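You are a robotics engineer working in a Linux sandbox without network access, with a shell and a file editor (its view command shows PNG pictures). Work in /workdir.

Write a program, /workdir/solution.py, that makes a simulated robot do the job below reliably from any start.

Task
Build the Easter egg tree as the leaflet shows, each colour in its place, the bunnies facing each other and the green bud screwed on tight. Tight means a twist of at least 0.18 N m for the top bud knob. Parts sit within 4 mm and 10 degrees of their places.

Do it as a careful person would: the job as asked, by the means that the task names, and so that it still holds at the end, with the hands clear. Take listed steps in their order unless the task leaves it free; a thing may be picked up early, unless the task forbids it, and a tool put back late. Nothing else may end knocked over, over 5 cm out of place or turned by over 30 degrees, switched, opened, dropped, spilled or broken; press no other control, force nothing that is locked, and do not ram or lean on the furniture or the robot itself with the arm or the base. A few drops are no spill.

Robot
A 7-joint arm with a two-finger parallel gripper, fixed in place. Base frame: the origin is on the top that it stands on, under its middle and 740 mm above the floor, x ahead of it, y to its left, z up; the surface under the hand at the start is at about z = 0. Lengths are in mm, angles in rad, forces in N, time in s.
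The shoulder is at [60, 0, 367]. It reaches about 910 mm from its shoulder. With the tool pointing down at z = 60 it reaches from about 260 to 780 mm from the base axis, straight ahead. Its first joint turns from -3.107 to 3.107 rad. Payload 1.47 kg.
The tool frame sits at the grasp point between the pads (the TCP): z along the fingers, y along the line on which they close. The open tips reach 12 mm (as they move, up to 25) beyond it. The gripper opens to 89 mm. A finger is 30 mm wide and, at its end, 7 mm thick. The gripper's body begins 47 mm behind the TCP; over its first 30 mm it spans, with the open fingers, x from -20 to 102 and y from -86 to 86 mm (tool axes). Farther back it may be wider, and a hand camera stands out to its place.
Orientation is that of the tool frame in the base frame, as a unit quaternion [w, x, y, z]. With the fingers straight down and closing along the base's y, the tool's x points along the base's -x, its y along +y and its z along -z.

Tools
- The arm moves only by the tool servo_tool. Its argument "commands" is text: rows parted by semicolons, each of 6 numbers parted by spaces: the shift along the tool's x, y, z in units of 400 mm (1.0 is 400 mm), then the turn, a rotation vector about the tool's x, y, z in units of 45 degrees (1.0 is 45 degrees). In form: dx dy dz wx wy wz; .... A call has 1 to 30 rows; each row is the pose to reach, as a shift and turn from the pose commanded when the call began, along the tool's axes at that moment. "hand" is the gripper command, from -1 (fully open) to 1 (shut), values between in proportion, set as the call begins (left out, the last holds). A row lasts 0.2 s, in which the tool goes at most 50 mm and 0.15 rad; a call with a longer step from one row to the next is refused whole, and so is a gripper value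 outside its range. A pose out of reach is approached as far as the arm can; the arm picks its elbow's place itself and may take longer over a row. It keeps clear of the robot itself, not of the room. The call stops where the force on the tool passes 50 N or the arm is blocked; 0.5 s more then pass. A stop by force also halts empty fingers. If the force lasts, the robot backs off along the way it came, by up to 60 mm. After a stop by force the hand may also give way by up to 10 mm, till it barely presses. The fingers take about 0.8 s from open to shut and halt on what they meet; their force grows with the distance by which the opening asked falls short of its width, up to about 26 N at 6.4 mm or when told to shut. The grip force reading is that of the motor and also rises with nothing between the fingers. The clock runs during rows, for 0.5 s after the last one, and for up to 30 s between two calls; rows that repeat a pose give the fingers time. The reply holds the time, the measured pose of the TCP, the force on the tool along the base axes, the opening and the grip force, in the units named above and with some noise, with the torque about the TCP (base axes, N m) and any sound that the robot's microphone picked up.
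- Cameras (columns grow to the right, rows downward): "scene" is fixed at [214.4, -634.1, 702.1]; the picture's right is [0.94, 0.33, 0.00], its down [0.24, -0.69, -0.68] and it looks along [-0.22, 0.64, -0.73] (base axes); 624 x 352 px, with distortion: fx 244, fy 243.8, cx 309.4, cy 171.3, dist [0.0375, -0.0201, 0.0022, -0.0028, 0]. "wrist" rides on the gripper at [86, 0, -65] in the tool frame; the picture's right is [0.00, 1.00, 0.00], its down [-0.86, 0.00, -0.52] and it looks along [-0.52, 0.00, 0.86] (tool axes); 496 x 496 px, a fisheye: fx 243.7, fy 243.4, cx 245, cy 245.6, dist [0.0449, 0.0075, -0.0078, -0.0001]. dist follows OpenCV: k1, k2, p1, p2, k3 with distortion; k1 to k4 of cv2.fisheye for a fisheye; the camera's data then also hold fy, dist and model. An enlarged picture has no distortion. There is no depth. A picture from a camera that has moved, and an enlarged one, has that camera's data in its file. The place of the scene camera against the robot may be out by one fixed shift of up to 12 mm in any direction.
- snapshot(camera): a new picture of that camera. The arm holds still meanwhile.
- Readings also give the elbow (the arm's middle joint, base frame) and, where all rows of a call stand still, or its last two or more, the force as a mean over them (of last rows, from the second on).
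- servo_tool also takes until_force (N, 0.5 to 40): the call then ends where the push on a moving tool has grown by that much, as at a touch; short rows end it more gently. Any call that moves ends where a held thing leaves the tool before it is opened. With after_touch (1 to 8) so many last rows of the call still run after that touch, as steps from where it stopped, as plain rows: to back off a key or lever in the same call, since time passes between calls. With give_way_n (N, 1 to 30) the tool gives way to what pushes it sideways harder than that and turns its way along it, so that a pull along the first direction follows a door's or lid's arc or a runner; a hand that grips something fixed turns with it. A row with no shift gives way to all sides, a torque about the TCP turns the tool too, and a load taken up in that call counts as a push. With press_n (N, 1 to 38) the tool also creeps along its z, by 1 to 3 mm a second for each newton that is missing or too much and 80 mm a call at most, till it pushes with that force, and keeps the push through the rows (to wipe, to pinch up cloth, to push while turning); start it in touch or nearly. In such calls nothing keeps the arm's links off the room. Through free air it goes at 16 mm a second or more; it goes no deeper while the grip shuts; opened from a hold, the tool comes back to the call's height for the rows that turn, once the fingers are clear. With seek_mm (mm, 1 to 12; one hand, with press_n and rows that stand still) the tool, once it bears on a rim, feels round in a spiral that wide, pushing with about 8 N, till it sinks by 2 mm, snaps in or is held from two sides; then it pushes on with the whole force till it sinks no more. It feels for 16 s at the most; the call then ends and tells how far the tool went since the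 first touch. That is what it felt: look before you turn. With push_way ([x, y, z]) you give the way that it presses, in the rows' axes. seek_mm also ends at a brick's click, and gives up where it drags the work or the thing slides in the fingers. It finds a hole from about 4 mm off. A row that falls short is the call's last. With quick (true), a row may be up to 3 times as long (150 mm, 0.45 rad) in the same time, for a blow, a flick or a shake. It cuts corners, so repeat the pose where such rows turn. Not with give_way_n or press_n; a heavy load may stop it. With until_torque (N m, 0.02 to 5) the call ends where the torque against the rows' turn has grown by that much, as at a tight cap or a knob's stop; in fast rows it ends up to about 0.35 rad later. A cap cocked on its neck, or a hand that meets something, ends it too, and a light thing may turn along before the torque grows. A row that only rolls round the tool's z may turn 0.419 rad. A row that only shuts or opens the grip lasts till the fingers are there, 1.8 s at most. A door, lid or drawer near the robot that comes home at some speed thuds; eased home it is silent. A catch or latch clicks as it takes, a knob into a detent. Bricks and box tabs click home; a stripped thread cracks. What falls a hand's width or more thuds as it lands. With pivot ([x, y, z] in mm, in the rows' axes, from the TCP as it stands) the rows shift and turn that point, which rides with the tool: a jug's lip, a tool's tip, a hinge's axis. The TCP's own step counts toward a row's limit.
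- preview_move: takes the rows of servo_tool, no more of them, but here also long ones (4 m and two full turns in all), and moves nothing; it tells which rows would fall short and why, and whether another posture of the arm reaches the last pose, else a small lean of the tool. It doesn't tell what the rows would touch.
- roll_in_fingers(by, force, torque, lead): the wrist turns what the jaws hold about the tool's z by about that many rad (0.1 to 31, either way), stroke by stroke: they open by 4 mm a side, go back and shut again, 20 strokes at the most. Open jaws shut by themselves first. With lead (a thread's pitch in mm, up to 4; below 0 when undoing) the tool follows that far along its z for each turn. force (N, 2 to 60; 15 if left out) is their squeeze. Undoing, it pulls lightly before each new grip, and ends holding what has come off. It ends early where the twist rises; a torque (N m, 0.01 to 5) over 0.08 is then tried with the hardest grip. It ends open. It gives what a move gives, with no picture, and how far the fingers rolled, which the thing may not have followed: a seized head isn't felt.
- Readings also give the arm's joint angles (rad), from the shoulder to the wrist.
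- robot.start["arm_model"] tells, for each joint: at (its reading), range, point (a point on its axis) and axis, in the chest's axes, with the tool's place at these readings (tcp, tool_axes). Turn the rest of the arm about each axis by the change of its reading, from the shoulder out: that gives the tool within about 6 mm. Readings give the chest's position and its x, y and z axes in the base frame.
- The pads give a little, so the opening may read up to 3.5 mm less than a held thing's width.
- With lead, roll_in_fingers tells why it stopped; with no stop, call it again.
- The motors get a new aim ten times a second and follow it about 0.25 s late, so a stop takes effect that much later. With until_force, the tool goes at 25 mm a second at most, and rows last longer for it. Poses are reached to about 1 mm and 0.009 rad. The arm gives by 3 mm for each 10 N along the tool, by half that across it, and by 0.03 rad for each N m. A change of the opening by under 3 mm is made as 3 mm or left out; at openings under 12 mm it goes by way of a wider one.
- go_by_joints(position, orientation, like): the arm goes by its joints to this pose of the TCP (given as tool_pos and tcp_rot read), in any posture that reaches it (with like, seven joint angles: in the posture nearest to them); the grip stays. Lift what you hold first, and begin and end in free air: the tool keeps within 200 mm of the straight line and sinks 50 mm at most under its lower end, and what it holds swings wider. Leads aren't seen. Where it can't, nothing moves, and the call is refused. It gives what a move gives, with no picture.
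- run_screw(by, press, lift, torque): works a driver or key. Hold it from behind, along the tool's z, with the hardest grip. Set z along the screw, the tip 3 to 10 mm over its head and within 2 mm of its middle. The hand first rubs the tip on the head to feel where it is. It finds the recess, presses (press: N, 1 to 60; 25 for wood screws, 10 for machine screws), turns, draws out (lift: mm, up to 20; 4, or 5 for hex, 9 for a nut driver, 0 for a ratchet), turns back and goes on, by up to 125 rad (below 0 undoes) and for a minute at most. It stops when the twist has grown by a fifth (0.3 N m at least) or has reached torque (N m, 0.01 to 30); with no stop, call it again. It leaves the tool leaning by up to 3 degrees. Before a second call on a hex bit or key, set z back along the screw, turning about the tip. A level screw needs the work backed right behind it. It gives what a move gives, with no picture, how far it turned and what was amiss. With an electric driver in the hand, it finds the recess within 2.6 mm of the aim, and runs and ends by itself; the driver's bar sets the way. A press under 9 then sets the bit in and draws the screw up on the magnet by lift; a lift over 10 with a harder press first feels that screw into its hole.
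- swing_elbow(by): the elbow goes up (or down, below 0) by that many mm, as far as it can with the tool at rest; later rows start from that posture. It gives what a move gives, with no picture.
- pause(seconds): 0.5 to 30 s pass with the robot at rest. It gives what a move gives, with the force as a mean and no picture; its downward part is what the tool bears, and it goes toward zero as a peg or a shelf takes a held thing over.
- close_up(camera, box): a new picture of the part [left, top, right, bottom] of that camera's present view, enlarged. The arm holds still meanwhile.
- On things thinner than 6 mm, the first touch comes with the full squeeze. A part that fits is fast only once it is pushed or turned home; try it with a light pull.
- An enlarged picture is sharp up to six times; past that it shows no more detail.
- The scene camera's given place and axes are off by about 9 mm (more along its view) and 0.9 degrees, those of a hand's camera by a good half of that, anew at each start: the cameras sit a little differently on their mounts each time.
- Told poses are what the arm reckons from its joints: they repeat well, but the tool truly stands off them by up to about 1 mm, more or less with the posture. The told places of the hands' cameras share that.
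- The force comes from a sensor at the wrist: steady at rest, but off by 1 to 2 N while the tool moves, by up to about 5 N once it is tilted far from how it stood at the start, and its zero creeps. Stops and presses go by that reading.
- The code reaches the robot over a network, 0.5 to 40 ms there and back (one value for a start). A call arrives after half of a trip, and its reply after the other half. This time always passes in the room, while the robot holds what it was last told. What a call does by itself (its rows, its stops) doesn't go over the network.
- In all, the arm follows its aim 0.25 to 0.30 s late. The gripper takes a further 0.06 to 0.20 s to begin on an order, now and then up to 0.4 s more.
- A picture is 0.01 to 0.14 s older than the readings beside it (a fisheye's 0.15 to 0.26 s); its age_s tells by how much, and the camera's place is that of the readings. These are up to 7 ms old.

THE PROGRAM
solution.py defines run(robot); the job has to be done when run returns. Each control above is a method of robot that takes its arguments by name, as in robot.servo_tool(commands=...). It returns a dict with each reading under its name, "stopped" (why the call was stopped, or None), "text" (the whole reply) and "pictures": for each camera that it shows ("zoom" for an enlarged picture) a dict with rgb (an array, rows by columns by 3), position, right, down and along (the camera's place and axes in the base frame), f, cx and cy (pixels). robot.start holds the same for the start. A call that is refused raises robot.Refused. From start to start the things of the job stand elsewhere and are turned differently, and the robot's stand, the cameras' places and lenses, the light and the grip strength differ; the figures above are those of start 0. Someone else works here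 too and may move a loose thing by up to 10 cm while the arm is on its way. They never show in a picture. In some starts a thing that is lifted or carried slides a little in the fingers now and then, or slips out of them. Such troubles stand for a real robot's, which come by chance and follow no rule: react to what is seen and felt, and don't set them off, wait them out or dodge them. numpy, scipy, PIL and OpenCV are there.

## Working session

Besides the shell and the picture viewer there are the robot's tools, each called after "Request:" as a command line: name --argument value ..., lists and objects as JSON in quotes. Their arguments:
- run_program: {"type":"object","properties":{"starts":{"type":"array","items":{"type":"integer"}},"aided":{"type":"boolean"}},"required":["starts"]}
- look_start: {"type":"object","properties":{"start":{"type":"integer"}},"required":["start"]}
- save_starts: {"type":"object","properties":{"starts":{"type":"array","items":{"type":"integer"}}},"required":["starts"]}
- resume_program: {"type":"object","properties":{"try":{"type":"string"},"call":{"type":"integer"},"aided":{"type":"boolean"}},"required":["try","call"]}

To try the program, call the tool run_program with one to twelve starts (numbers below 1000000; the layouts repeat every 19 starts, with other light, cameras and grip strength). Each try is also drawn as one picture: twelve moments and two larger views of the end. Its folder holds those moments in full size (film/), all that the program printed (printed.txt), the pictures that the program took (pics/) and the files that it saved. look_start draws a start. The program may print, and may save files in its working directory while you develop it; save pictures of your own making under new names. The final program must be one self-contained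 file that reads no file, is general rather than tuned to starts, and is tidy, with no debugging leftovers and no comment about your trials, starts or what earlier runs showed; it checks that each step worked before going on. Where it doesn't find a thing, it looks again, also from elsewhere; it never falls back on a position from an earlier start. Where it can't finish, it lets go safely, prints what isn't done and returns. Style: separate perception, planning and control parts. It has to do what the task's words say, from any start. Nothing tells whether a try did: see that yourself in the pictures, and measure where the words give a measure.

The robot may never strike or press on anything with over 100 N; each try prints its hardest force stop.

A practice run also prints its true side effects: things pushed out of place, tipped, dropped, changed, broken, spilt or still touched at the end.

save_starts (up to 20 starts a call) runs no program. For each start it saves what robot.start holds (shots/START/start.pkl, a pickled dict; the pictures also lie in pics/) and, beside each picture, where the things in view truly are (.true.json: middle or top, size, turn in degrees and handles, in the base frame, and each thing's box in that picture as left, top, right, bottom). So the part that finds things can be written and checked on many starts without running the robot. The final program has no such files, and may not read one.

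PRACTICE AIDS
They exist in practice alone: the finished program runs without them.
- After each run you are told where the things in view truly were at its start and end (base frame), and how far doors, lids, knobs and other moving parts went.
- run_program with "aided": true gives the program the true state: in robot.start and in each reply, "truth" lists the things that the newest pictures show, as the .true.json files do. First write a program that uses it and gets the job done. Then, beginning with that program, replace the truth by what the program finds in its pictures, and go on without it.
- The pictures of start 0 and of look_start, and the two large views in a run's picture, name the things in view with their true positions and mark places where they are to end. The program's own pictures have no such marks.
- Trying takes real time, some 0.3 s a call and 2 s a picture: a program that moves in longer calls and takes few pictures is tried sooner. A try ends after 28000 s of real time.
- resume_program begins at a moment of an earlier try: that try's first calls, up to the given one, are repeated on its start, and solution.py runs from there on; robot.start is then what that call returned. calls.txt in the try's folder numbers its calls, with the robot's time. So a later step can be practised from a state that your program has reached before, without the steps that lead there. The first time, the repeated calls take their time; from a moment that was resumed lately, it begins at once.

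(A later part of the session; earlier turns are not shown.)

```bash
cd /workdir && cat src/f_job.py
```

```text
# ======================================================================================
# The job
# ======================================================================================

SURVEY_RINGS = ((350, 400, 90, 31), (420, 330, -90, 31), (380, 330, 0, 10), (350, 380, 120, 50))  # radius, height, spin, tilt
STAND_TOUR = ((0, 31, 45), (80, 58, 30), (90, 5, 15), (0, 0, 15), (-90, 5, 15), (-80, 58, 15))  # spin, tilt and gap
PECKS = [*circle(0.9, n=6), *circle(1.8, n=10)]


def require(condition, complaint):
    if not condition:
        raise Trouble(complaint)


class Job:
    """Looks, takes each part, seats it and checks it, in the order of the leaflet."""

    SETBACKS_IN_A_ROW, SETBACKS_IN_ALL = 8, 30

    def __init__(self, robot):
        self.arm, self.scene, self.steps = Arm(robot), Scene(), leaflet_steps()
        self.setbacks, self.chance = 0, np.random.default_rng(0)
        self.bud_is_tight = False

    def space(self, without=None):
        return Space(self.scene.things(without), self.scene.table)

    def missing(self):
        return [step for step in self.steps if step not in self.scene.built]

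    # ---- Looking round --------------------------------------------------------------------------

    def survey(self, radius, height, spin, tilt):
        """Views of the whole workplace, from a ring high above it."""
        arm, views = self.arm, []
        azimuth, reach, _, *attitude = arm.polar
        if not self.scene.stand:
            arm.try_sweep([np.r_[azimuth, reach, height, attitude], np.r_[azimuth, radius, height, attitude]])
        for azimuth in np.linspace(-116, 100, 10)[::-1 if azimuth > 0 else 1]:
            place = np.array([azimuth, radius, height, spin, tilt, 0])
            if arm.try_travel(self.space(), from_polar(place)) if self.scene.stand else arm.try_sweep([place]):
                views += [arm.wide_view(), arm.enlarged_view((160, 215), 90), arm.enlarged_view((330, 215), 90)]
        require(views, "there is no place to look from")
        return views

    def tour(self, points):
        """Goes round the stand; at each stop, gives a wide view and one of these points of the stand's frame."""
        arm, frame = self.arm, self.scene.stand.pose
        for spin, tilt, gap in STAND_TOUR:
            if arm.try_travel(self.space(), viewpoint(apply(frame, (0, 0, 70)), 340, spin, tilt)):
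                arm.set_gap(gap)
                yield [arm.wide_view(), arm.view_of(apply(frame, points))]

    def calibrate(self):
        arm, stand_views, finger_views = self.arm, [], []
        for views in self.tour(STAND.points):
            stand_views += views
            if arm.polar[4] > 20:
                tips = [(x, side * (arm.gap / 2 + 7), 8) for x in (-15, 15) for side in (-1, 1)]
                finger_views.append(arm.view_of(apply(arm.tool, tips)))
        require(len(stand_views) >= 6 and self.scene.calibrate(stand_views, finger_views), "the camera could not be calibrated")
        arm.camera.calibrated = True

    def look_round(self):
        """Finds the stand, what is built on it and the parts that are still needed."""
        arm, scene, held = self.arm, self.scene, self.arm.held
        views = self.survey(*SURVEY_RINGS[0])
        if self.setbacks > 1 and scene.stand:
            views += self.survey(*SURVEY_RINGS[1 + self.setbacks % 3])
        wood = wood_colour([view.image for view in views if not view.wide])
        if wood is not None and not arm.camera.calibrated:
            arm.camera.wood = wood
        require(scene.find_fixtures(views), "the stand or the leaflet is not to be seen")
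        if not arm.camera.calibrated:
            self.calibrate()
        scene.review(views)
        kinds = [step.kind for step in self.missing()]
        if held:
            kinds.remove(held.kind)
        scene.find_loose(views, kinds)

    def close_views(self, kind, frame):
        """Views of a part that is near the hand; of a branch, the middle is enlarged."""
        if kind in BRANCHES:
            return [self.arm.wide_view(), self.arm.view_of(apply(frame, kind.points.clip(-22, 22)))]
        return [self.arm.view_of(apply(frame, kind.points))]

    # ---- Taking and carrying --------------------------------------------------------------------

    def choose(self, options):
        """The cheapest of the transfers that the arm can really reach, or None; after setbacks, others get a turn."""
        self.arm.unwind(self.space())
        for option in sorted(options, key=lambda option: option.cost + self.chance.uniform(0, 2 * self.setbacks))[:25]:
            ends = [to_polar(end @ option.grasp) for end in (option.start, option.goal)]
            if all(self.arm.can_follow([end + [0, 0, 100, 0, 0, 0], end]) for end in ends):
                return option
        return None

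    def take(self, transfer):
        """Looks closely at the part, grips it and lifts it."""
        arm, scene, part, hold = self.arm, self.scene, transfer.part, transfer.hold
        name, part.pose = part.kind.name, transfer.start
        arm.set_gap(transfer.opening)
        grasp = part.pose @ transfer.grasp
        arm.travel(self.space(), pose(transfer.way_out * HOVER) @ grasp, then=[grasp])
        views = [arm.wide_view(), arm.view_of(apply(part.pose, part.kind.points))]
        require(scene.locate(part, views, 6).support() > 0.5, f"the {name} is not where it was")
        require(not scene.intruded(views[0], part.centre), f"something new lies near the {name}")
        grasp = part.pose @ transfer.grasp
        require(self.space(part).clearance(grasp, arm.gap) > 0.5, f"there is no room round the {name}")
        with arm.way_back():
            arm.settle_at(pose(transfer.way_out * HOVER * 0.8) @ grasp)
            arm.line_to(grasp, 5, until_force=4)
            views += self.close_views(part.kind, part.pose)
            require(scene.locate(part, views, 1).support(views[-1:]) > 0.5, f"the {name} has moved")
            in_hand = inv(arm.tool) @ part.pose
            arm.set_gap(hold.width - 8)
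            require(abs(arm.gap - hold.width + 1.5) < 3.5, f"the {name} is not between the fingers")
        scene.loose.remove(part)
        arm.held = Thing(part.kind, shift(0, -apply(in_hand, hold.point)[1], 0) @ in_hand, True)
        arm.grip_gap = arm.gap
        arm.line_to(pose(transfer.way_out * HOVER * 0.6) @ arm.tool, 5)
        self.check_grip(self.close_views(part.kind, arm.tool @ arm.held.pose), 0.25)

    def check_grip(self, views, play=0.02):
        """Makes sure that the part is still in the hand, and finds how it sits there."""
        arm, held = self.arm, self.arm.held
        if arm.gap < arm.grip_gap - 6:
            arm.held = None
            raise Trouble(f"the {held.kind.name} has slipped out of the hand")
        require(self.scene.track_held(held, views, play) > 0.4, f"the {held.kind.name} has shifted in the hand")

    def carry(self, goal, rise):
        """Brings the held part to a place that is rise above goal."""
        tool = goal @ inv(self.arm.held.pose)
        self.arm.travel(self.space(), shift(0, 0, rise) @ tool, then=[tool])

    def let_go(self, rise):
        """Opens the hand a little and lifts it clear."""
        self.arm.set_gap(self.arm.gap + 10 * bool(self.arm.held))
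        self.arm.held = None
        self.arm.line_to(shift(0, 0, rise) @ self.arm.tool, 8)

    def put_down(self, goal):
        """Sets the held part down on the table."""
        arm, held = self.arm, self.arm.held
        self.carry(goal, 40)
        self.check_grip(self.close_views(held.kind, arm.tool @ held.pose))
        with arm.way_back():
            arm.line_to(shift(0, 0, 6) @ goal @ inv(held.pose), 6, until_force=4)
            require(arm.feel(-UP, [1.0] * 14, 2.5), "the table was not felt")
        self.scene.loose.append(Thing(held.kind, goal))
        self.let_go(50)

    def free_hand(self):
        """Puts down what is in the hand, on a roomy spot."""
        arm, held = self.arm, self.arm.held
        with contextlib.suppress(Trouble):
            self.check_grip(self.close_views(held.kind, arm.tool @ held.pose))
        if arm.held:
            goals = resting_places(self.space(), held, arm.tool[:3, 3], arm.gap)
            require(goals, f"there is no room for the {held.kind.name}")
            self.put_down(goals[self.setbacks % len(goals)])

    def set_aside(self, part, seat=None):
        """Stands a part upright on a roomy spot, turned to the arm as it is to be at seat; returns whether it could."""
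        space = self.space(part)
        for spot in space.free_spots(part.kind, part.centre):
            transfer = self.choose(transfers(space, part, waiting_poses(part.kind, spot, seat), 40))
            if transfer:
                self.take(transfer)
                self.put_down(transfer.goal)
                return True
        return False

    # ---- Seating --------------------------------------------------------------------------------

    def line_up(self, step, symmetry):
        """Looks closely at the held part and its place, and brings the one just over the other."""
        arm, scene, held, views = self.arm, self.scene, self.arm.held, []

        def over(height, aside=0):
            return scene.seat(step) @ shift(0, 0, step.depth + height) @ symmetry @ inv(held.pose) @ shift(0, aside, 0)

        # A branch hides the post from the camera, so the post is looked at from both sides.
        for station in ((15, 45), (15, -45)) if held.kind in BRANCHES else ((30, 0), (9, 0)):
            if not station[1] or self.space().clearance(over(*station), arm.gap, arm.load) > 5:
                arm.line_to(over(*station), 8)
                mouth = apply(scene.seat(step), [(x, y, step.depth + z) for x, y in circle(18, n=6) for z in (-25, 0)])
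                part = apply(arm.tool @ held.pose, held.kind.points.clip(-22, [22, 22, 80]))
                views += [arm.wide_view(), arm.view_of(np.r_[mouth, part])]
                self.check_grip(views[-2:])
                require(scene.track_stand(views, 2) > 0.4, "the stand is not where it was")
                require(not step.support or scene.track_branch(step.support, views) > 0.4, "the branch is not where it was")
                require(min(self.space().clearance(over(height), arm.gap) for height in np.arange(-step.depth, 10, 10)) > 0,
                        f"the {held.kind.name} sits too badly in the hand")
        arm.line_to(over(9), 8)
        arm.settle_at(over(3))

    def insert(self, step):
        """Lowers the held part home by feel; where it meets a rim, it tries again a little to each side."""
        arm, seat = self.arm, self.scene.seat(step)
        up, aligned, pecks = seat[:3, 2], arm.tool, iter(PECKS)
        # A branch rocks on the post, so an egg is home only once its end is no higher than level.
        home = min(seat[2, 3], (self.scene.stand.pose @ step.seat)[2, 3]) + THREAD_LENGTH * (step.kind is BUD)
        last_rim = seat[2, 3] + step.depth if not step.on_post or step.kind is BUD else POST_TOP

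        def level():
            return (arm.tool @ arm.held.pose)[2, 3]

        force = 3
        while force < 12:
            levels = [level()]
            while levels[-1] > home - 3:
                levels.append(levels[-1] - (4 if home + 9 < levels[-1] < last_rim - 6 else 1.2))
            arm.feel(-up, -np.diff(levels), force)
            if level() < home + 1.8:
                return
            if level() < last_rim - 3.5 or force < 5:
                force += 2
            else:
                peck = next(pecks, None)
                require(peck is not None, f"the {step.kind.name} found no way in")
                lifted = pose(up * 2.5) @ arm.tool
                arm.follow([lifted, pose(up * (lifted[2, 3] - aligned[2, 3]) + [*peck, 0]) @ aligned])
        raise Trouble(f"the {step.kind.name} is stuck on its way home")

    def tighten(self):
        """Screws the bud down with the hand upright round it, and measures how tight it is."""
        arm = self.arm
        for _ in range(4):
            arm.held = None
            if arm.command("roll_in_fingers", by=20, force=15, torque=TIGHT_TORQUE, lead=THREAD_LEAD):
                break
        for _ in range(3):
            arm.command("roll_in_fingers", by=1.5, force=60, torque=2 * TIGHT_TORQUE)
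            if arm.twist() > 1.1 * TIGHT_TORQUE:
                return True
        return False

    def seat(self, step, transfer):
        """Lines the held part up with its place, lowers it by feel, lets go of it and looks at it."""
        arm, scene = self.arm, self.scene
        symmetry = inv(scene.seat(step)) @ transfer.goal
        self.carry(transfer.goal, step.depth + 30)
        with arm.way_back():
            self.line_up(step, symmetry)
            with arm.way_back():
                self.insert(step)
        scene.built[step] = Thing(step.kind, scene.seat(step))
        if step.kind is BUD:
            self.bud_is_tight = self.tighten()
        self.let_go(step.depth + 30 if step.on_post else 45)
        views = [arm.wide_view(), arm.view_of(apply(scene.seat(step), step.kind.points))]
        if step.support:
            scene.track_branch(step.support, views)
        require(scene.sits(step, views) is not False, f"the {step.kind.name} does not sit at its place")

    # ---- The whole ------------------------------------------------------------------------------

    def make_way(self, parts, seat):
        """Puts one of the parts where it is easier to take, or else moves one of their neighbours away."""
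        neighbours = [(norm(other.centre - part.centre) - other.kind.radius - part.kind.radius, other)
                      for part in parts for other in self.scene.loose if other not in parts]
        neighbours = [other for distance, other in sorted(neighbours, key=lambda pair: pair[0]) if distance < 90]
        return any(self.set_aside(part, seat) for part in parts) or any(self.set_aside(other) for other in neighbours)

    def build(self, step):
        name, seat = step.kind.name, self.scene.seat(step)
        for _ in range(4):
            parts = [part for part in self.scene.loose if part.kind is step.kind]
            require(parts, f"no {name} is to be seen")
            transfer = self.choose([option for part in parts for option in transfers(
                self.space(part), part, same_poses(step.kind, seat), step.depth + 30, step.kind is BUD)])
            if transfer:
                self.take(transfer)
                self.seat(step, transfer)
                return
            require(self.make_way(parts, seat), f"no {name} can be taken")
        raise Trouble(f"there is no way to bring the {name} to its place")

    def inspect(self):
        """Looks at the finished tree from all round."""
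        corners = [(x, y, z) for x in (-130, 130) for y in (-70, 110) for z in (0, 200)]
        views = [view for views in self.tour(corners) for view in views]
        require(views and self.scene.track_stand(views, 3) > 0.4, "the tree is not where it was")
        gone = self.scene.review(views)
        require(not gone, "not at their places: " + ", ".join(step.kind.name for step in gone))

    def work(self):
        self.look_round()
        if self.arm.held:
            self.free_hand()
        while self.missing():
            self.build(self.missing()[0])
            self.setbacks = 0
        self.inspect()

    def finish(self):
        """Leaves the hand empty and high above the table, and tells what is not done."""
        with contextlib.suppress(Trouble):
            if self.arm.held:
                self.free_hand()
            if self.scene.stand:
                self.arm.unwind(self.space())
        undone = [step.kind.name for step in self.missing()] + ["tightening the bud"] * (not self.bud_is_tight)
        print("Not done: " + ", ".join(undone) if undone else "The tree is built and the bud is tight.")

    def run(self):
        for _ in range(self.SETBACKS_IN_ALL):
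            try:
                self.work()
                break
            except Trouble as trouble:
                print(f"Setback: {trouble}.")
                self.setbacks += 1
                if self.setbacks == self.SETBACKS_IN_A_ROW:
                    break
        self.finish()


def run(robot):
    Job(robot).run()
```

```bash
cd /workdir && sed -n 1,350p src/c_perception.py
```

```text
# ======================================================================================
# Perception
# ======================================================================================

# Each colour: log(R/G) and log(B/G) against the table's wood, their spread, and the range of its log brightness.
COLOURS = {
    "wood": (0.0, 0.0, 0.035, -0.8, 0.6), "timber": (0.15, -0.18, 0.035, -0.7, 0.4),
    "brown": (0.24, -0.17, 0.06, -2.0, -0.4), "clay": (0.44, -0.18, 0.06, -1.3, 0.2),
    "red": (1.05, 0.2, 0.17, -1.6, 0.2), "white": (-0.1, 0.21, 0.04, -0.7, 1.0),
    "green": (-0.38, -0.24, 0.06, -1.4, 0.4), "leaf": (-0.66, -0.3, 0.08, -1.8, 0.2),
    "blue": (-0.54, 0.5, 0.11, -1.2, 0.6), "purple": (0.1, 0.7, 0.1, -1.2, 0.6),
    "pink": (0.36, 0.37, 0.08, -1.0, 0.6), "yellow": (0.02, -0.75, 0.12, -1.2, 0.5),
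    "dark": (-0.08, 0.15, 0.1, -5.0, -1.2),
}
COLOUR_INDEX = {name: i for i, name in enumerate(COLOURS)}
COLOUR_TABLE = np.array(list(COLOURS.values()), np.float32).T
MOUNT_SPREAD = [6, 6, 6, 0.5, 0.5, 0.5]
LOOKALIKES = {"brown": ["timber"], "timber": ["brown"], "clay": ["red"], "green": ["leaf"], "leaf": ["green"]}


@dataclass(eq=False)
class Thing:
    """A thing of some kind at a pose: in the base frame, or in the tool's frame if it is in the hand."""

    kind: Kind
    pose: np.ndarray
    in_hand: bool = False

    @property
    def centre(self):
        return apply(self.pose, self.kind.centre)

    @property
    def upright(self):
        return self.pose[2, 2] > 0.9


def log_colour(rgb):
    logs = np.log(np.maximum(rgb, 0) + 3)
    return logs[..., 0] - logs[..., 1], logs[..., 2] - logs[..., 1], logs.mean(-1)


def wood_colour(images):
    """The log colour of the table in these pictures, or None where too little of it shows."""
    u, v, light = log_colour(np.concatenate([image[::3, ::3].reshape(-1, 3) for image in images]).astype(np.float32))
    wood = (u > 0.02) & (u < 0.25) & (v < -0.16) & (v > -0.42) & (light > 4.1)
    return np.array([np.median(channel[wood]) for channel in (u, v, light)]) if wood.mean() > 0.04 else None


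class Camera:
    """What is known of the hand camera: the error of its mount and the colour of the table's wood."""

    def __init__(self):
        self.error, self.calibrated = np.eye(4), False
        self.wood = np.array([0.13, -0.27, 4.8])

    @property
    def mount(self):
        return CAMERA_MOUNT @ self.error


class View:
    """A picture of the hand camera, with the pose of the hand that took it, its fingers and what they held."""

    def __init__(self, camera, picture, gap, held=None):
        self.camera, self.picture, self.gap = camera, picture, gap
        self.hand = [Thing(fingers_kind(gap), UPRIGHT, True)] + ([held] if held else [])
        left, _, right = np.linalg.svd(np.c_[picture["right"], picture["down"], picture["along"]])
        self.tool = pose(picture["position"], left @ right) @ inv(CAMERA_MOUNT)
        self.place = tuple(np.round(np.asarray(picture["position"]) / 2))
        self.image = cv2.GaussianBlur(picture["rgb"].astype(np.float32), (0, 0), 0.7)
        self.size, self.wide = np.array(self.image.shape[1::-1]), picture.get("model") == "fisheye"
        wood = wood_colour([self.image])
        self.wood_light = camera.wood[2] if wood is None else wood[2]

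    def sees(self, thing):
        """The pose of a thing in the camera's frame."""
        return inv(self.camera.mount if thing.in_hand else self.tool @ self.camera.mount) @ thing.pose

    def pixels(self, points):
        return project(self.picture, points)

    def contains(self, pixels, border):
        inside = ((pixels > border) & (pixels < self.size - 1 - border)).all(-1)
        if self.wide:
            inside &= norm(pixels - self.size / 2, axis=-1) < 0.53 * self.size[0]
        return inside

    def shares(self, rgb):
        """For each pixel, how likely each of the colours is."""
        u, v, light = (channel[..., None] for channel in log_colour(rgb))
        mean_u, mean_v, spread, darkest, brightest = COLOUR_TABLE
        variance = spread**2 + (1.5 * np.exp(-light)) ** 2
        light = light - np.float32(self.wood_light)
        u, v = u - np.float32(self.camera.wood[0]), v - np.float32(self.camera.wood[1])
        misfit = np.sqrt(((u - mean_u) ** 2 + (v - mean_v) ** 2) / (variance + 0.05**2)
                         + (light - np.clip(light, darkest, brightest)) ** 2 / 0.2**2)
        likelihood = np.exp(-2.5 * (misfit - misfit.min(-1, keepdims=True)))
        return likelihood / likelihood.sum(-1, keepdims=True)

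    def colours(self):
        return self.shares(self.image).astype(np.float16)


def project(picture, points):
    """The pixels of points that are given in the camera's frame."""
    if picture.get("model") == "fisheye":
        off_axis = np.hypot(points[..., 0], points[..., 1]) + 1e-9
        angle = np.arctan2(off_axis, points[..., 2]).clip(max=1.5)
        plane = points[..., :2] * (angle * np.polyval([*picture["dist"][3::-1], 1], angle**2) / off_axis)[..., None]
    else:
        plane = points[..., :2] / np.maximum(points[..., 2:], 1.0)
    return plane * [picture["f"], picture.get("fy", picture["f"])] + [picture["cx"], picture["cy"]]


def share_of(shares, colour, shaded=False):
    """The share of a colour and of those that pass for it; in the shade, brown and leaf green look just dark."""
    names = [colour, *LOOKALIKES.get(colour, [])] + ["dark"] * (shaded and colour in ("brown", "leaf"))
    return sum(shares[..., COLOUR_INDEX[name]] for name in names)


def sample(image, pixels, how=cv2.INTER_LINEAR):
    pixels = pixels.astype(np.float32)
    return cv2.remap(image, pixels[..., 0], pixels[..., 1], how, borderMode=cv2.BORDER_REPLICATE)


def hidden(view, points, things, margin):
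    """Which points, given in the camera's frame, one of the things covers."""
    covered = np.zeros(len(points), bool)
    directions = unit(points)
    for thing in things:
        frame = view.sees(thing)
        centre = apply(frame, thing.kind.centre)
        near = ~covered & (norm(np.cross(directions, centre), axis=1) < thing.kind.radius + 2 * margin)
        if near.any():
            back = inv(frame)
            local = apply(back, points[near])
            covered[near] = np.any([solid.hides(back[:3, 3], local, margin) for solid in thing.kind.solids], 0)
    return covered


# ---- Fitting models to the edges in pictures ----------------------------------------------------


class Guess:
    """A thing whose pose is to be fitted. spread: how far it may be off along and about the axes of frame."""

    def __init__(self, thing, spread, frame=None, views=None):
        self.thing, self.first, self.views = thing, thing.pose, views
        self.frame = pose(thing.centre) if frame is None else frame
        self.spread = np.r_[spread[:3], np.radians(spread[3:])]
        self.tally = {}  # for each view: how many points of its outline lie on edges, and of how many

    def support(self, views=None):
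        """The share of its outline that lies on edges of the pictures."""
        good, sought = np.sum([(0, 0)] + [self.tally.get(view, (0, 0)) for view in views or self.tally], 0)
        return good / max(sought, 15)

    def move(self, change):
        self.thing.pose = self.frame @ from_vector(change) @ inv(self.frame) @ self.first


def outline_samples(view, thing, others, spacing):
    """Points on the visible outline of a thing: (piece, points in its frame, pixels, outward normals)."""
    frame = view.sees(thing)
    eye = inv(frame)[:3, 3]
    for piece in [solid for solid in thing.kind.solids if solid.colour] + thing.kind.rims:
        ends = piece.outline(eye)
        ends = ends[(apply(frame, ends)[..., 2] > 15).all(1)]
        if not len(ends):
            continue
        lengths = norm(np.diff(view.pixels(apply(frame, ends)), axis=1)[:, 0], axis=1).clip(1e-6, 3000)
        total = np.cumsum(lengths)
        at = np.arange(spacing / 2, total[-1], spacing)
        edge = np.searchsorted(total, at)
        way = ends[edge, 1] - ends[edge, 0]
        points = ends[edge, 1] - ((total[edge] - at) / lengths[edge])[:, None] * way
        pixels = view.pixels(apply(frame, points))
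        keep = view.contains(pixels, 8)
        for solid in thing.kind.solids:
            if solid is not piece and isinstance(piece, Solid) and keep.any():
                keep[keep] = ~solid.hides(eye, points[keep], 0.25)
        if keep.any():
            keep[keep] = ~hidden(view, apply(frame, points[keep]), others, 0.6)
        if keep.any():
            points, pixels, way = points[keep], pixels[keep], unit(way[keep])
            normals = unit(view.pixels(apply(frame, points + 0.1 * way)) - pixels)[:, ::-1] * [1, -1]
            inward = view.pixels(apply(frame, points + 0.1 * unit(piece.centre - points))) - pixels
            yield piece, points, pixels, -normals * np.sign((normals * inward).sum(1))[:, None]


def find_edges(view, colour, pixels, normals, reach):
    """Along each normal, the offset to the edge where that colour ends (None: where a dark opening ends)."""
    steps = np.arange(-np.ceil(reach.max()) - 4, np.ceil(reach.max()) + 4.1, 0.5)
    lines = pixels[:, None] + steps[:, None] * normals[:, None]
    across = 1.5 * (normals[:, ::-1] * [1, -1])[:, None]
    profile = sum(sample(view.image, lines + k * across, cv2.INTER_CUBIC) for k in (-1, 0, 1)) / 3
    slope = profile[:, 10:-6] - profile[:, 6:-10]
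    strength = norm(slope, axis=2)
    contrast = strength / (profile[:, 8:-8].mean(2) + 25)
    if colour:
        shares = view.shares(profile)
        fits = np.max([(share[:, :-16] + share[:, 4:-12] - share[:, 12:-4] - share[:, 16:]) / 2
                       for share in (share_of(shares, colour, True), -0.7 * shares[..., COLOUR_INDEX["wood"]])], 0)
        fits = np.maximum(fits, 0.3 * (contrast > 0.2))
    else:
        fits = (slope.sum(2) > 0) * 1.0
    steps = steps[8:-8]
    usable = (fits > 0.25) & (contrast > 0.05) & (abs(steps) <= reach[:, None])
    usable[:, 1:-1] &= (strength[:, 1:-1] >= strength[:, :-2]) & (strength[:, 1:-1] > strength[:, 2:])
    usable[:, [0, -1]] = False
    score = usable * fits * np.sqrt(contrast) * np.exp(-((steps / reach[:, None]) ** 2))
    row, best = np.arange(len(pixels)), score.argmax(1).clip(1, len(steps) - 2)
    left, peak, right = (strength[row, best + k] for k in (-1, 0, 1))
    return steps[best] + 0.25 * (left - right) / np.minimum(left - 2 * peak + right, -1e-6), usable[row, best]


def pixel_rates(view, points, normals):
    """How far the pixels go along their normals for each mm that the points go along the camera's axes."""
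    here = view.pixels(points)
    return np.stack([((view.pixels(points + 0.01 * axis) - here) * normals).sum(1) / 0.01 for axis in np.eye(3)], 1)


def match_outline(view, thing, others, reach):
    """The outline's points, the edges found for them within reach (mm), and how many were looked for."""
    found, sought = [], 0
    for piece, points, pixels, normals in outline_samples(view, thing, others, 6):
        scale = norm(pixel_rates(view, apply(view.sees(thing), points), normals), axis=1)
        offsets, ok = find_edges(view, piece.colour, pixels, normals, (max(reach, 2 * piece.tolerance) * scale).clip(2.5, 45))
        found.append(np.c_[points, pixels + offsets[:, None] * normals, normals, np.full(len(ok), piece.tolerance)][ok])
        sought += len(points)
    return np.vstack(found) if found else np.zeros((0, 8)), sought


def fit(guesses, views, around=(), reaches=(4, 2, 1, 0.6), mount_spread=None):
    """Moves the guessed things, and the camera's mount if it has a spread, till outlines lie on edges.

    Each place from which pictures were taken may be a little off as well, as the arm's told poses are.
    """
    camera, first_error = views[0].camera, views[0].camera.error
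    places = sorted({view.place for view in views})
    arm_spread = np.r_[[0.25] * 3, np.radians([0.05] * 3)] * (1 if len(places) > 1 else 1e-3)
    spreads = [guess.spread for guess in guesses] + [arm_spread] * len(places)
    spreads.append(np.full(6, 1e-7) if mount_spread is None else np.r_[mount_spread[:3], np.radians(mount_spread[3:])])
    prior = 1 / np.concatenate(spreads) ** 2
    state = np.zeros((len(spreads), 6))
    for reach in reaches:
        matches = []
        for (g, guess), view in itertools.product(enumerate(guesses), views):
            if guess.views is None or view in guess.views:
                others = [thing for thing in (*around, *view.hand) if thing is not guess.thing]
                place = len(guesses) + places.index(view.place)
                matches.append((g, place, view, *match_outline(view, guess.thing, others, reach)))
        for _ in range(4):
            curvature, gradient = np.diag(prior), prior * state.ravel()
            for g, place, view, found, sought in matches:
                guesses[g].tally[view] = 0, sought
                if not len(found):
                    continue
                thing = guesses[g].thing
                frame = view.sees(thing) if thing.in_hand else from_vector(state[place]) @ view.sees(thing)
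                points = apply(frame, found[:, :3])
                rates = pixel_rates(view, points, found[:, 5:7])
                scale = norm(rates, axis=1)
                misses = ((view.pixels(points) - found[:, 3:5]) * found[:, 5:7]).sum(1) / scale
                rates /= scale[:, None]
                noise = np.hypot(0.4 / scale, found[:, 7])
                guesses[g].tally[view] = (abs(misses) < 3 * noise).sum(), sought
                noise = np.maximum(noise, reach / 4)
                weights = min(1, 60 / sought) / (noise**2 + misses**2)
                to_guess = inv(guesses[g].frame) @ thing.pose @ inv(frame)
                turned = rates @ to_guess[:3, :3].T
                jacobian = np.zeros((len(points), len(spreads), 6))
                jacobian[:, g] = np.c_[turned, np.cross(apply(to_guess, points) - state[g, :3], turned)]
                jacobian[:, -1] = -np.c_[rates, np.cross(points, rates)]
                jacobian[:, place] = 0 if thing.in_hand else -jacobian[:, -1]
                jacobian = jacobian.reshape(len(points), -1)
                curvature = curvature + jacobian.T @ (weights[:, None] * jacobian)
                gradient = gradient + jacobian.T @ (weights * misses)
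            state -= np.linalg.solve(curvature, gradient).reshape(-1, 6)
            for guess, change in zip(guesses, state):
                guess.move(change)
            camera.error = first_error @ from_vector(state[-1])


# ---- Finding things by their silhouettes --------------------------------------------------------


def paint(canvas, pixels, value):
    """Fills the convex hull of the pixels."""
    hull = cv2.convexHull(np.clip(pixels, -3000, 3000).astype(np.float32))
    cv2.fillConvexPoly(canvas, np.round(hull * 16).astype(np.int32), value, cv2.LINE_8, 4)


def ground_grid(centre, cells, cell):
    """Points on a level square that reaches so many cells each way from centre; rows run along y."""
    y, x = np.mgrid[-cells:cells + 1, -cells:cells + 1] * cell
    return np.dstack([x, y, 0 * x]) + centre


class Evidence:
    """The colours in a view, less the pixels that lie beyond the table or that known things account for."""

    def __init__(self, view, known=(), table=None):
        self.view = view
        self.camera = view.tool @ view.camera.mount
        self.shares = view.colours
        self.colour, self.colour_share, self.plan_pixels = None, None, None
        pixels = np.dstack(np.meshgrid(*map(np.arange, view.size)))
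        self.telling = view.contains(pixels, 1).astype(np.float32)
        if table:
            edge = rectangle(*(2 * table.half - 24))
            self.telling *= self.silhouette([prism(edge, -0.1, 0)], view.sees(Thing(None, table.frame)))
        for thing in view.hand:
            self.cover(thing, 5)
        for thing in known:
            self.cover(thing)

    def silhouette(self, solids, frame):
        mask = np.zeros(self.telling.shape, np.uint8)
        for solid in solids:
            ends = apply(frame, solid.outline(inv(frame)[:3, 3]))
            points = np.linspace(ends[:, 0], ends[:, 1], 2 + int(solid.radius / 6)).reshape(-1, 3)
            points[:, 2] = points[:, 2].clip(min=3)
            if (points[:, 2] > 3).any():
                paint(mask, self.view.pixels(points), 1)
        return mask

    def cover(self, thing, grow=2):
        mask = self.silhouette(thing.kind.solids, self.view.sees(thing))
        self.telling[cv2.dilate(mask, np.ones((2 * grow + 1,) * 2, np.uint8)) > 0] = 0

    def share(self, colour):
        """How likely each pixel is to show a thing of that colour; the bore of a brown sleeve looks dark."""
        if colour != self.colour:
            self.colour, self.colour_share = colour, share_of(self.shares, colour, colour == "brown").astype(np.float32)
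        return self.colour_share

    def verdict(self, colour):
        """Per pixel: 1 where the colour shows, -0.8 where the bare table does, -0.4 elsewhere."""
        return 1.4 * self.share(colour) - 0.4 - 0.4 * self.shares[..., COLOUR_INDEX["wood"]]

    def pixels(self, points):
        local = apply(inv(self.camera), points)
        return np.where(local[..., 2:] > 10, self.view.pixels(local), -9).astype(np.float32)

    def read(self, image, pixels):
```

```bash
cd /workdir && sed -n 350,700p src/c_perception.py
```

```text
    def read(self, image, pixels):
        """The image's values at the pixels, and whether they tell anything."""
        telling = sample(self.telling, pixels)
        return sample(image, pixels) * telling, telling

    def sharpness(self, point):
        """Pixels for each mm at a point of the base frame; 0 where the view tells nothing near it."""
        pixels = self.pixels(ground_grid(point, 2, 10))
        telling = sample(self.telling, pixels)
        if not telling[1:4, 1:4].any() or pixels.min() == -9:
            return 0.0
        area = abs(np.linalg.det([pixels[2, 3] - pixels[2, 2], pixels[3, 2] - pixels[2, 2]]))
        return np.sqrt(area) / 10 * telling.mean()


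PLAN = ground_grid((300, 0, 14), 230, 4)


def overhead_map(evidence, colour):
    """The share of a colour over the whole workplace, just above the table, as the mean of all views."""
    shares = weights = 0
    for each in evidence:
        if each.plan_pixels is None:
            each.plan_pixels = each.pixels(PLAN)
        share, telling = each.read(each.share(colour), each.plan_pixels)
        weight = (each.view.picture["f"] / 250) ** 2
        shares, weights = shares + weight * share, weights + weight * telling
    return shares / np.maximum(weights, 0.9)


@dataclass(eq=False)
class Match:
    """A pose at which a kind explains so many square mm of colour, a share fill of its silhouette."""

    kind: Kind
    pose: np.ndarray
    area: float
    fill: float


def matches(evidence, kind, site, radius, cell):
    """The best place within radius of site for each attitude and turn of a kind, the best of all first."""
    site = np.asarray(site, float)
    ranked = sorted(((each.sharpness(site + [0, 0, 10]), i) for i, each in enumerate(evidence)), reverse=True)
    chosen = [(evidence[i], sharpness) for sharpness, i in ranked[:6] if sharpness > 0.05]
    if not chosen:
        return []
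    colours = [kind.colour, *LOOKALIKES.get(kind.colour, [])]
    solids = [solid for solid in kind.solids if solid.colour in colours]
    play = int(np.ceil(radius / cell))
    half = int((kind.radius + min(np.ptp(np.vstack([s.points for s in solids])[:, 2]), 90) + 8) / cell)
    grid = ground_grid(site, half + play, cell)
    patches = [each.read(each.verdict(kind.colour), each.pixels(grid)) for each, _ in chosen]
    weights = np.array([sharpness for _, sharpness in chosen]) ** 2
    weights /= weights.sum()

    def attempt(attitude, angle):
        rest = pose(site) @ turn("z", angle) @ kind.resting(attitude)
        clouds = [apply(rest, solid.points) - site for solid in solids]
        score, shadows = 0, []
        for (each, _), (verdict, _), weight in zip(chosen, patches, weights):
            eye, shadow = each.camera[:3, 3] - site, np.zeros((2 * half + 1,) * 2, np.float32)
            for cloud in clouds:
                stretch = eye[2] / np.maximum(eye[2] - cloud[:, 2:], 5)
                paint(shadow, (eye[:2] + (cloud[:, :2] - eye[:2]) * stretch) / cell + half, 1)
            x, y, w, h = cv2.boundingRect(shadow.astype(np.uint8))
            if w:
                window = verdict[y:y + h + 2 * play, x:x + w + 2 * play].astype(np.float32)
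                score = score + weight * cv2.matchTemplate(window, shadow[y:y + h, x:x + w], cv2.TM_CCORR)
            shadows.append(shadow)
        row, col = np.unravel_index(np.argmax(score), (2 * play + 1,) * 2)
        seen = sum(weight * (shadow * telling[row:row + 2 * half + 1, col:col + 2 * half + 1]).sum()
                   for shadow, (_, telling), weight in zip(shadows, patches, weights))
        return Match(kind, shift((col - play) * cell, (row - play) * cell) @ rest,
                     np.max(score) * cell**2, np.max(score) / max(seen, 1))

    step = 7.5 if kind.radius > 60 else 20
    found = []
    for attitude in [UPRIGHT, *kind.lying]:
        period = (kind.period or step) if attitude is UPRIGHT else 360
        tried = {angle: attempt(attitude, angle) for angle in np.arange(0, period, step)}
        best = max(tried, key=lambda angle: tried[angle].area)
        for centre in {best, (best + 180) % 360} & set(tried):
            finer = [attempt(attitude, centre + k * step / 3) for k in (-1, 1) if len(tried) > 1]
            found.append(max([tried[centre], *finer], key=lambda match: match.area))
    return sorted(found, key=lambda match: -match.area)


def blobs(evidence, colour):
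    """The centres and radii of the patches of a colour on the table, the largest first."""
    _, labels, stats, _ = cv2.connectedComponentsWithStats((overhead_map(evidence, colour) > 0.4).astype(np.uint8))
    order = [i for i in np.argsort(-stats[:, cv2.CC_STAT_AREA]) if i and stats[i, cv2.CC_STAT_AREA] >= 8]
    return [cv2.minEnclosingCircle(PLAN[labels == i][:, :2].astype(np.float32)) for i in order[:12]]


@dataclass(eq=False)
class Table:
    frame: np.ndarray
    half: np.ndarray

    def margin(self, points):
        """How far inside the table's edge the points are."""
        return (self.half - abs(apply(inv(self.frame), points)[..., :2])).min(-1)


def find_table(evidence):
    """The rectangle round the well-lit wood."""
    grid, wood, weights = ground_grid((300, 0, 0), 200, 6), 0, 0
    for each in evidence:
        lit = each.view.image.mean(2) > 0.55 * np.exp(each.view.wood_light)
        share, telling = each.read(each.share("wood") * lit, each.pixels(grid))
        wood, weights = wood + share, weights + telling
    mask = cv2.morphologyEx((wood > 0.7 * weights.clip(1)).astype(np.uint8), cv2.MORPH_OPEN, np.ones((9, 9), np.uint8))
    count, labels, stats, _ = cv2.connectedComponentsWithStats(mask)
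    points = grid[np.isin(labels, [i for i in range(1, count) if stats[i, cv2.CC_STAT_AREA] > 1500])]
    if not len(points):
        return None
    angle = cv2.minAreaRect(points[:, :2].astype(np.float32))[2]
    bounds = {a: np.percentile(apply(turn("z", -a), points)[:, :2], [0.5, 99.5], axis=0)
              for a in angle + np.arange(-4, 4.1, 0.5)}
    angle = min(bounds, key=lambda a: np.ptp(bounds[a], axis=0).prod())
    return Table(turn("z", angle) @ shift(*bounds[angle].mean(0)), np.ptp(bounds[angle], axis=0) / 2 + 4)


def find_large(evidence, kind):
    """The stand or the leaflet, roughly: the best match on the largest patches of its colour."""
    found = [match for centre, radius in blobs(evidence, kind.colour)[:2] if radius > 50
             for match in matches(evidence, kind, (*centre, 0), 100, 5)[:1]]
    best = max(found, key=lambda match: match.area, default=None)
    if best is None or best.fill < 0.3:
        return None
    return Thing(kind, matches(evidence, kind, (*best.pose[:2, 3], 0), 20, 3)[0].pose)


def find_parts(evidence, kinds, floor, confirm):
    """Loose parts of the listed kinds: again and again the match that explains most, if the edges bear it out.

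    floor gives the height of the ground at a place; confirm fits a thing to the edges and returns its support.
    """
    found = []
    for colour in dict.fromkeys(kind.colour for kind in sorted(kinds, key=lambda kind: -kind.radius)):
        wanted, tried = [kind for kind in kinds if kind.colour == colour], {}
        while wanted:
            options = []
            for (centre, radius), kind in itertools.product(blobs(evidence, colour), dict.fromkeys(wanted)):
                key = (kind, *np.round([*centre, radius]))
                if key not in tried and radius > 0.25 * kind.radius:
                    play = min(100, 15 + max(0, radius - 0.8 * kind.radius) + max(0, kind.radius - radius) * 0.6)
                    cell = 2.5 if max(play, kind.radius) > 60 else 1.5
                    tried[key] = [match for match in matches(evidence, kind, (*centre, floor(centre)), play, cell)
                                  if match.fill > 0.35 and match.area > 150]
                options += [key] if tried.get(key) else []
            if not options:
                break
            key = max(options, key=lambda key: tried[key][0].area)
            rivals = [(match.area, Thing(match.kind, match.pose)) for match in tried[key]
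                      if match.area > 0.7 * tried[key][0].area]
            rivals = [(confirm(thing), area, thing) for area, thing in rivals]
            support, _, thing = max(rivals, key=lambda rival: rival[0] * rival[1])
            tried[key] = []
            if support > 0.5:
                found.append(thing)
                wanted.remove(thing.kind)
                for each in evidence:
                    each.cover(thing, 1)
                tried = {key: value for key, value in tried.items()
                         if norm(np.array(key[1:3]) - thing.centre[:2]) > key[3] + thing.kind.radius}
    return found


# ---- The scene ----------------------------------------------------------------------------------


def presence(view, thing, others):
    """The share of a thing's visible bulk that shows its colour; None if too little of it is in view."""
    solids = [solid for solid in thing.kind.solids if solid.colour == thing.kind.colour]
    points = np.vstack([solid.centre + scale * (solid.points[::3] - solid.centre) for solid in solids for scale in (0.3, 0.7)])
    points = apply(view.sees(thing), points)
    pixels = view.pixels(points)
    seen = view.contains(pixels, 2) & (points[:, 2] > 10)
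    seen[seen] = ~hidden(view, points[seen], [*others, *view.hand], 1.0)
    if seen.mean() < 0.15:
        return None
    return share_of(view.shares(sample(view.image, pixels[seen][None])), thing.kind.colour, True).mean()


def levelled(thing):
    """The pose of a lying round part, turned about its own axis so that its y is level."""
    if thing.upright or thing.kind.period:
        return thing.pose
    axis = thing.pose[:3, 2]
    side = unit(np.cross([0, 0, 1], axis))
    return pose(thing.pose[:3, 3], np.c_[np.cross(side, axis), side, axis])


class Scene:
    """Where everything is believed to be: the loose parts, and for each step that is done its part."""

    def __init__(self):
        self.base = Thing(ROBOT_BASE, UPRIGHT)
        self.table = self.leaflet = self.stand = None
        self.loose, self.built = [], {}

    def fixtures(self):
        return [thing for thing in (self.leaflet, self.stand, *self.built.values()) if thing]

    def things(self, without=None):
        return [thing for thing in self.fixtures() + self.loose if thing is not without]

    def occluders(self):
        return [self.base, *self.things()]

    def seat(self, step):
        if step.support:
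            return self.built[step.support].pose @ inv(step.support.seat) @ step.seat
        return self.stand.pose @ step.seat

    def floor(self, place):
        """The height of what a loose part at that place rests on."""
        x, y, _ = apply(inv(self.stand.pose), (*place, 0))
        return STAND_TOP if abs(x) < 125 and abs(y) < 55 else 0.0

    def move_stand(self, frame):
        """Gives the stand a new pose and takes the built parts along."""
        for thing in self.built.values():
            thing.pose = frame @ inv(self.stand.pose) @ thing.pose
        self.stand = Thing(STAND, frame)

    def find_fixtures(self, views):
        """Finds the table, the leaflet and the stand in views of the whole workplace; returns whether it did."""
        camera, wide = views[0].camera, [view for view in views if view.wide]
        self.table = self.table if camera.calibrated else find_table([Evidence(view, [self.base]) for view in wide])
        evidence = [Evidence(view, [self.base], self.table) for view in wide]
        self.leaflet = find_large(evidence, LEAFLET) or self.leaflet
        if camera.calibrated and self.track_stand(views, 4) > 0.65:
            return True
        stand = find_large(evidence, STAND)
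        if not (self.table and stand and self.leaflet):
            return False
        options, first_error = [], camera.error
        for angle in (0, 180):
            guess, camera.error = Guess(Thing(STAND, stand.pose @ turn("z", angle)), [8, 8, 1, 0.1, 0.1, 3]), first_error
            fit([guess], views, [self.base], (12, 8, 5, 3, 2), None if camera.calibrated else MOUNT_SPREAD)
            options.append((guess.support(), guess.thing.pose, camera.error))
        support, frame, camera.error = max(options, key=lambda option: option[0])
        if support > 0.45:
            self.move_stand(frame)
        return support > 0.45

    def calibrate(self, stand_views, finger_views):
        """Finds the error of the camera's mount from how it sees the stand and the fingers."""
        guesses = [Guess(view.hand[0], [0.3, 0.1, 0.3, 0.2, 0.2, 0.2], views=[view]) for view in finger_views]
        guesses.append(Guess(self.stand, [8, 8, 1, 0.1, 0.1, 3], views=stand_views))
        fit(guesses, stand_views + finger_views, self.occluders(), (8, 5, 3, 2, 1, 0.6), MOUNT_SPREAD)
        return min(guesses[-1].support([view]) for view in stand_views) > 0.5

    def find_loose(self, views, kinds):
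        """Finds the parts of these kinds that lie about."""
        fit([Guess(self.leaflet, [15, 15, 0.5, 0.1, 0.1, 4])], [view for view in views if view.wide],
            [self.base, self.stand], (20, 10, 5, 3))
        evidence = [Evidence(view, [self.base, *self.fixtures()], self.table) for view in views]

        def confirm(part):
            sharpest = sorted(evidence, key=lambda each: -each.sharpness(part.centre))[:5]
            return self.locate(part, [each.view for each in sharpest], 4).support()

        self.loose = []
        self.loose = find_parts(evidence, kinds, self.floor, confirm)

    def locate(self, part, views, reach):
        """Fits a loose part that is at most about reach off."""
        lean, spin = (0.2, 5 if part.kind.period else 0.01) if part.upright else (3, 5)
        guess = Guess(part, [reach, reach, 1 if part.upright else 1.5, lean, lean, spin])
        fit([guess], views, self.occluders(), [r for r in (6, 4, 2) if r <= reach] + [1.2, 0.7])
        part.pose = levelled(part)
        return guess

    def track_stand(self, views, reach):
        """Fits the stand anew; returns its support."""
        guess = Guess(Thing(STAND, self.stand.pose), [reach, reach, 0.5, 0.08, 0.08, reach / 2], self.stand.pose @ shift(*POST, 80))
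        fit([guess], views, [self.base, *self.things(self.stand)], [r for r in (5, 3) if r <= 1.5 * reach] + [1.5, 0.7])
        if guess.support() > 0.4:
            self.move_stand(guess.thing.pose)
        return guess.support()

    def track_branch(self, step, views):
        """Fits a built branch, which has some play on the post; returns its support."""
        branch = self.built[step]
        guess = Guess(branch, [0.4, 0.4, 0.5, 0.7, 2.5, 2.5], branch.pose @ shift(0, 0, BRANCH_THICKNESS / 2))
        fit([guess], views, self.occluders(), (6, 3, 1.5, 0.7))
        for other, egg in self.built.items():
            if other.support is step:
                egg.pose = self.seat(other)
        return guess.support()

    @staticmethod
    def track_held(held, views, play):
        """Fits the part in the hand within play; it counts as having slid only if that fits clearly better."""
        tool, first, options = views[-1].tool, held.pose, []
        level = pose((0, 0, fingertip(views[-1].gap) - 10), tool[:3, :3].T) @ turn("z", heading(tool[:3, 1]) - 90)
        for spread, reaches, handicap in ((play * np.array([1, 0.7, 1, 2, 2, 1.5]), (1.2, 0.7), 0),
                                          ([1, 0.3, 4, 1, 5, 0.6], (6, 3, 1.5, 0.7), 0.1)):
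            held.pose = first
            guess = Guess(held, spread, level)
            fit([guess], views, [], reaches)
            options.append((guess.support() - handicap, held.pose))
        support, held.pose = max(options, key=lambda option: option[0])
        return support

    def sits(self, step, views):
        """Whether the views show a built part at its place; None if they show too little of that place."""
        seat, others = self.seat(step), [self.base, *self.things(self.built[step])]
        part = Thing(step.kind, seat)
        shares = [share for view in views if (share := presence(view, part, others)) is not None]
        if not shares or np.median(shares) < 0.35:
            return False if shares else None
        guess = Guess(part, [1.5, 1.5, 2, 2.5, 2.5, 2.5 if part.kind.period else 0.01])
        fit([guess], views, others, (5, 3, 1.5, 0.8))
        if guess.support() < 0.4:
            return None
        turned = np.degrees(norm(to_vector(inv(seat) @ part.pose)[3:]))
        return bool(norm(part.centre - apply(seat, part.kind.centre)) < PLACE_TOLERANCE and turned < ANGLE_TOLERANCE)

    def review(self, views):
        """Strikes off the built parts that the views do not show at their places; returns their steps."""
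        for step in self.built:
            if step.kind in BRANCHES:
                self.track_branch(step, views)
        gone = [step for step in self.built if self.sits(step, views) is False]
        self.built = {step: part for step, part in self.built.items() if step not in gone and step.support not in gone}
        return gone

    def intruded(self, view, place):
        """Whether the view shows colours near a place that no known thing accounts for."""
        evidence = Evidence(view, [], self.table)
        for thing in self.occluders():
            evidence.cover(thing, 9)
        bare = evidence.shares[..., [COLOUR_INDEX[name] for name in ("wood", "timber", "dark")]].sum(-1).astype(np.float32)
        strange, _ = evidence.read(1 - bare, evidence.pixels(ground_grid((*place[:2], 10), 45, 2)))
        return cv2.erode((strange > 0.7).astype(np.uint8), np.ones((6, 6), np.uint8), borderValue=0).any()
```

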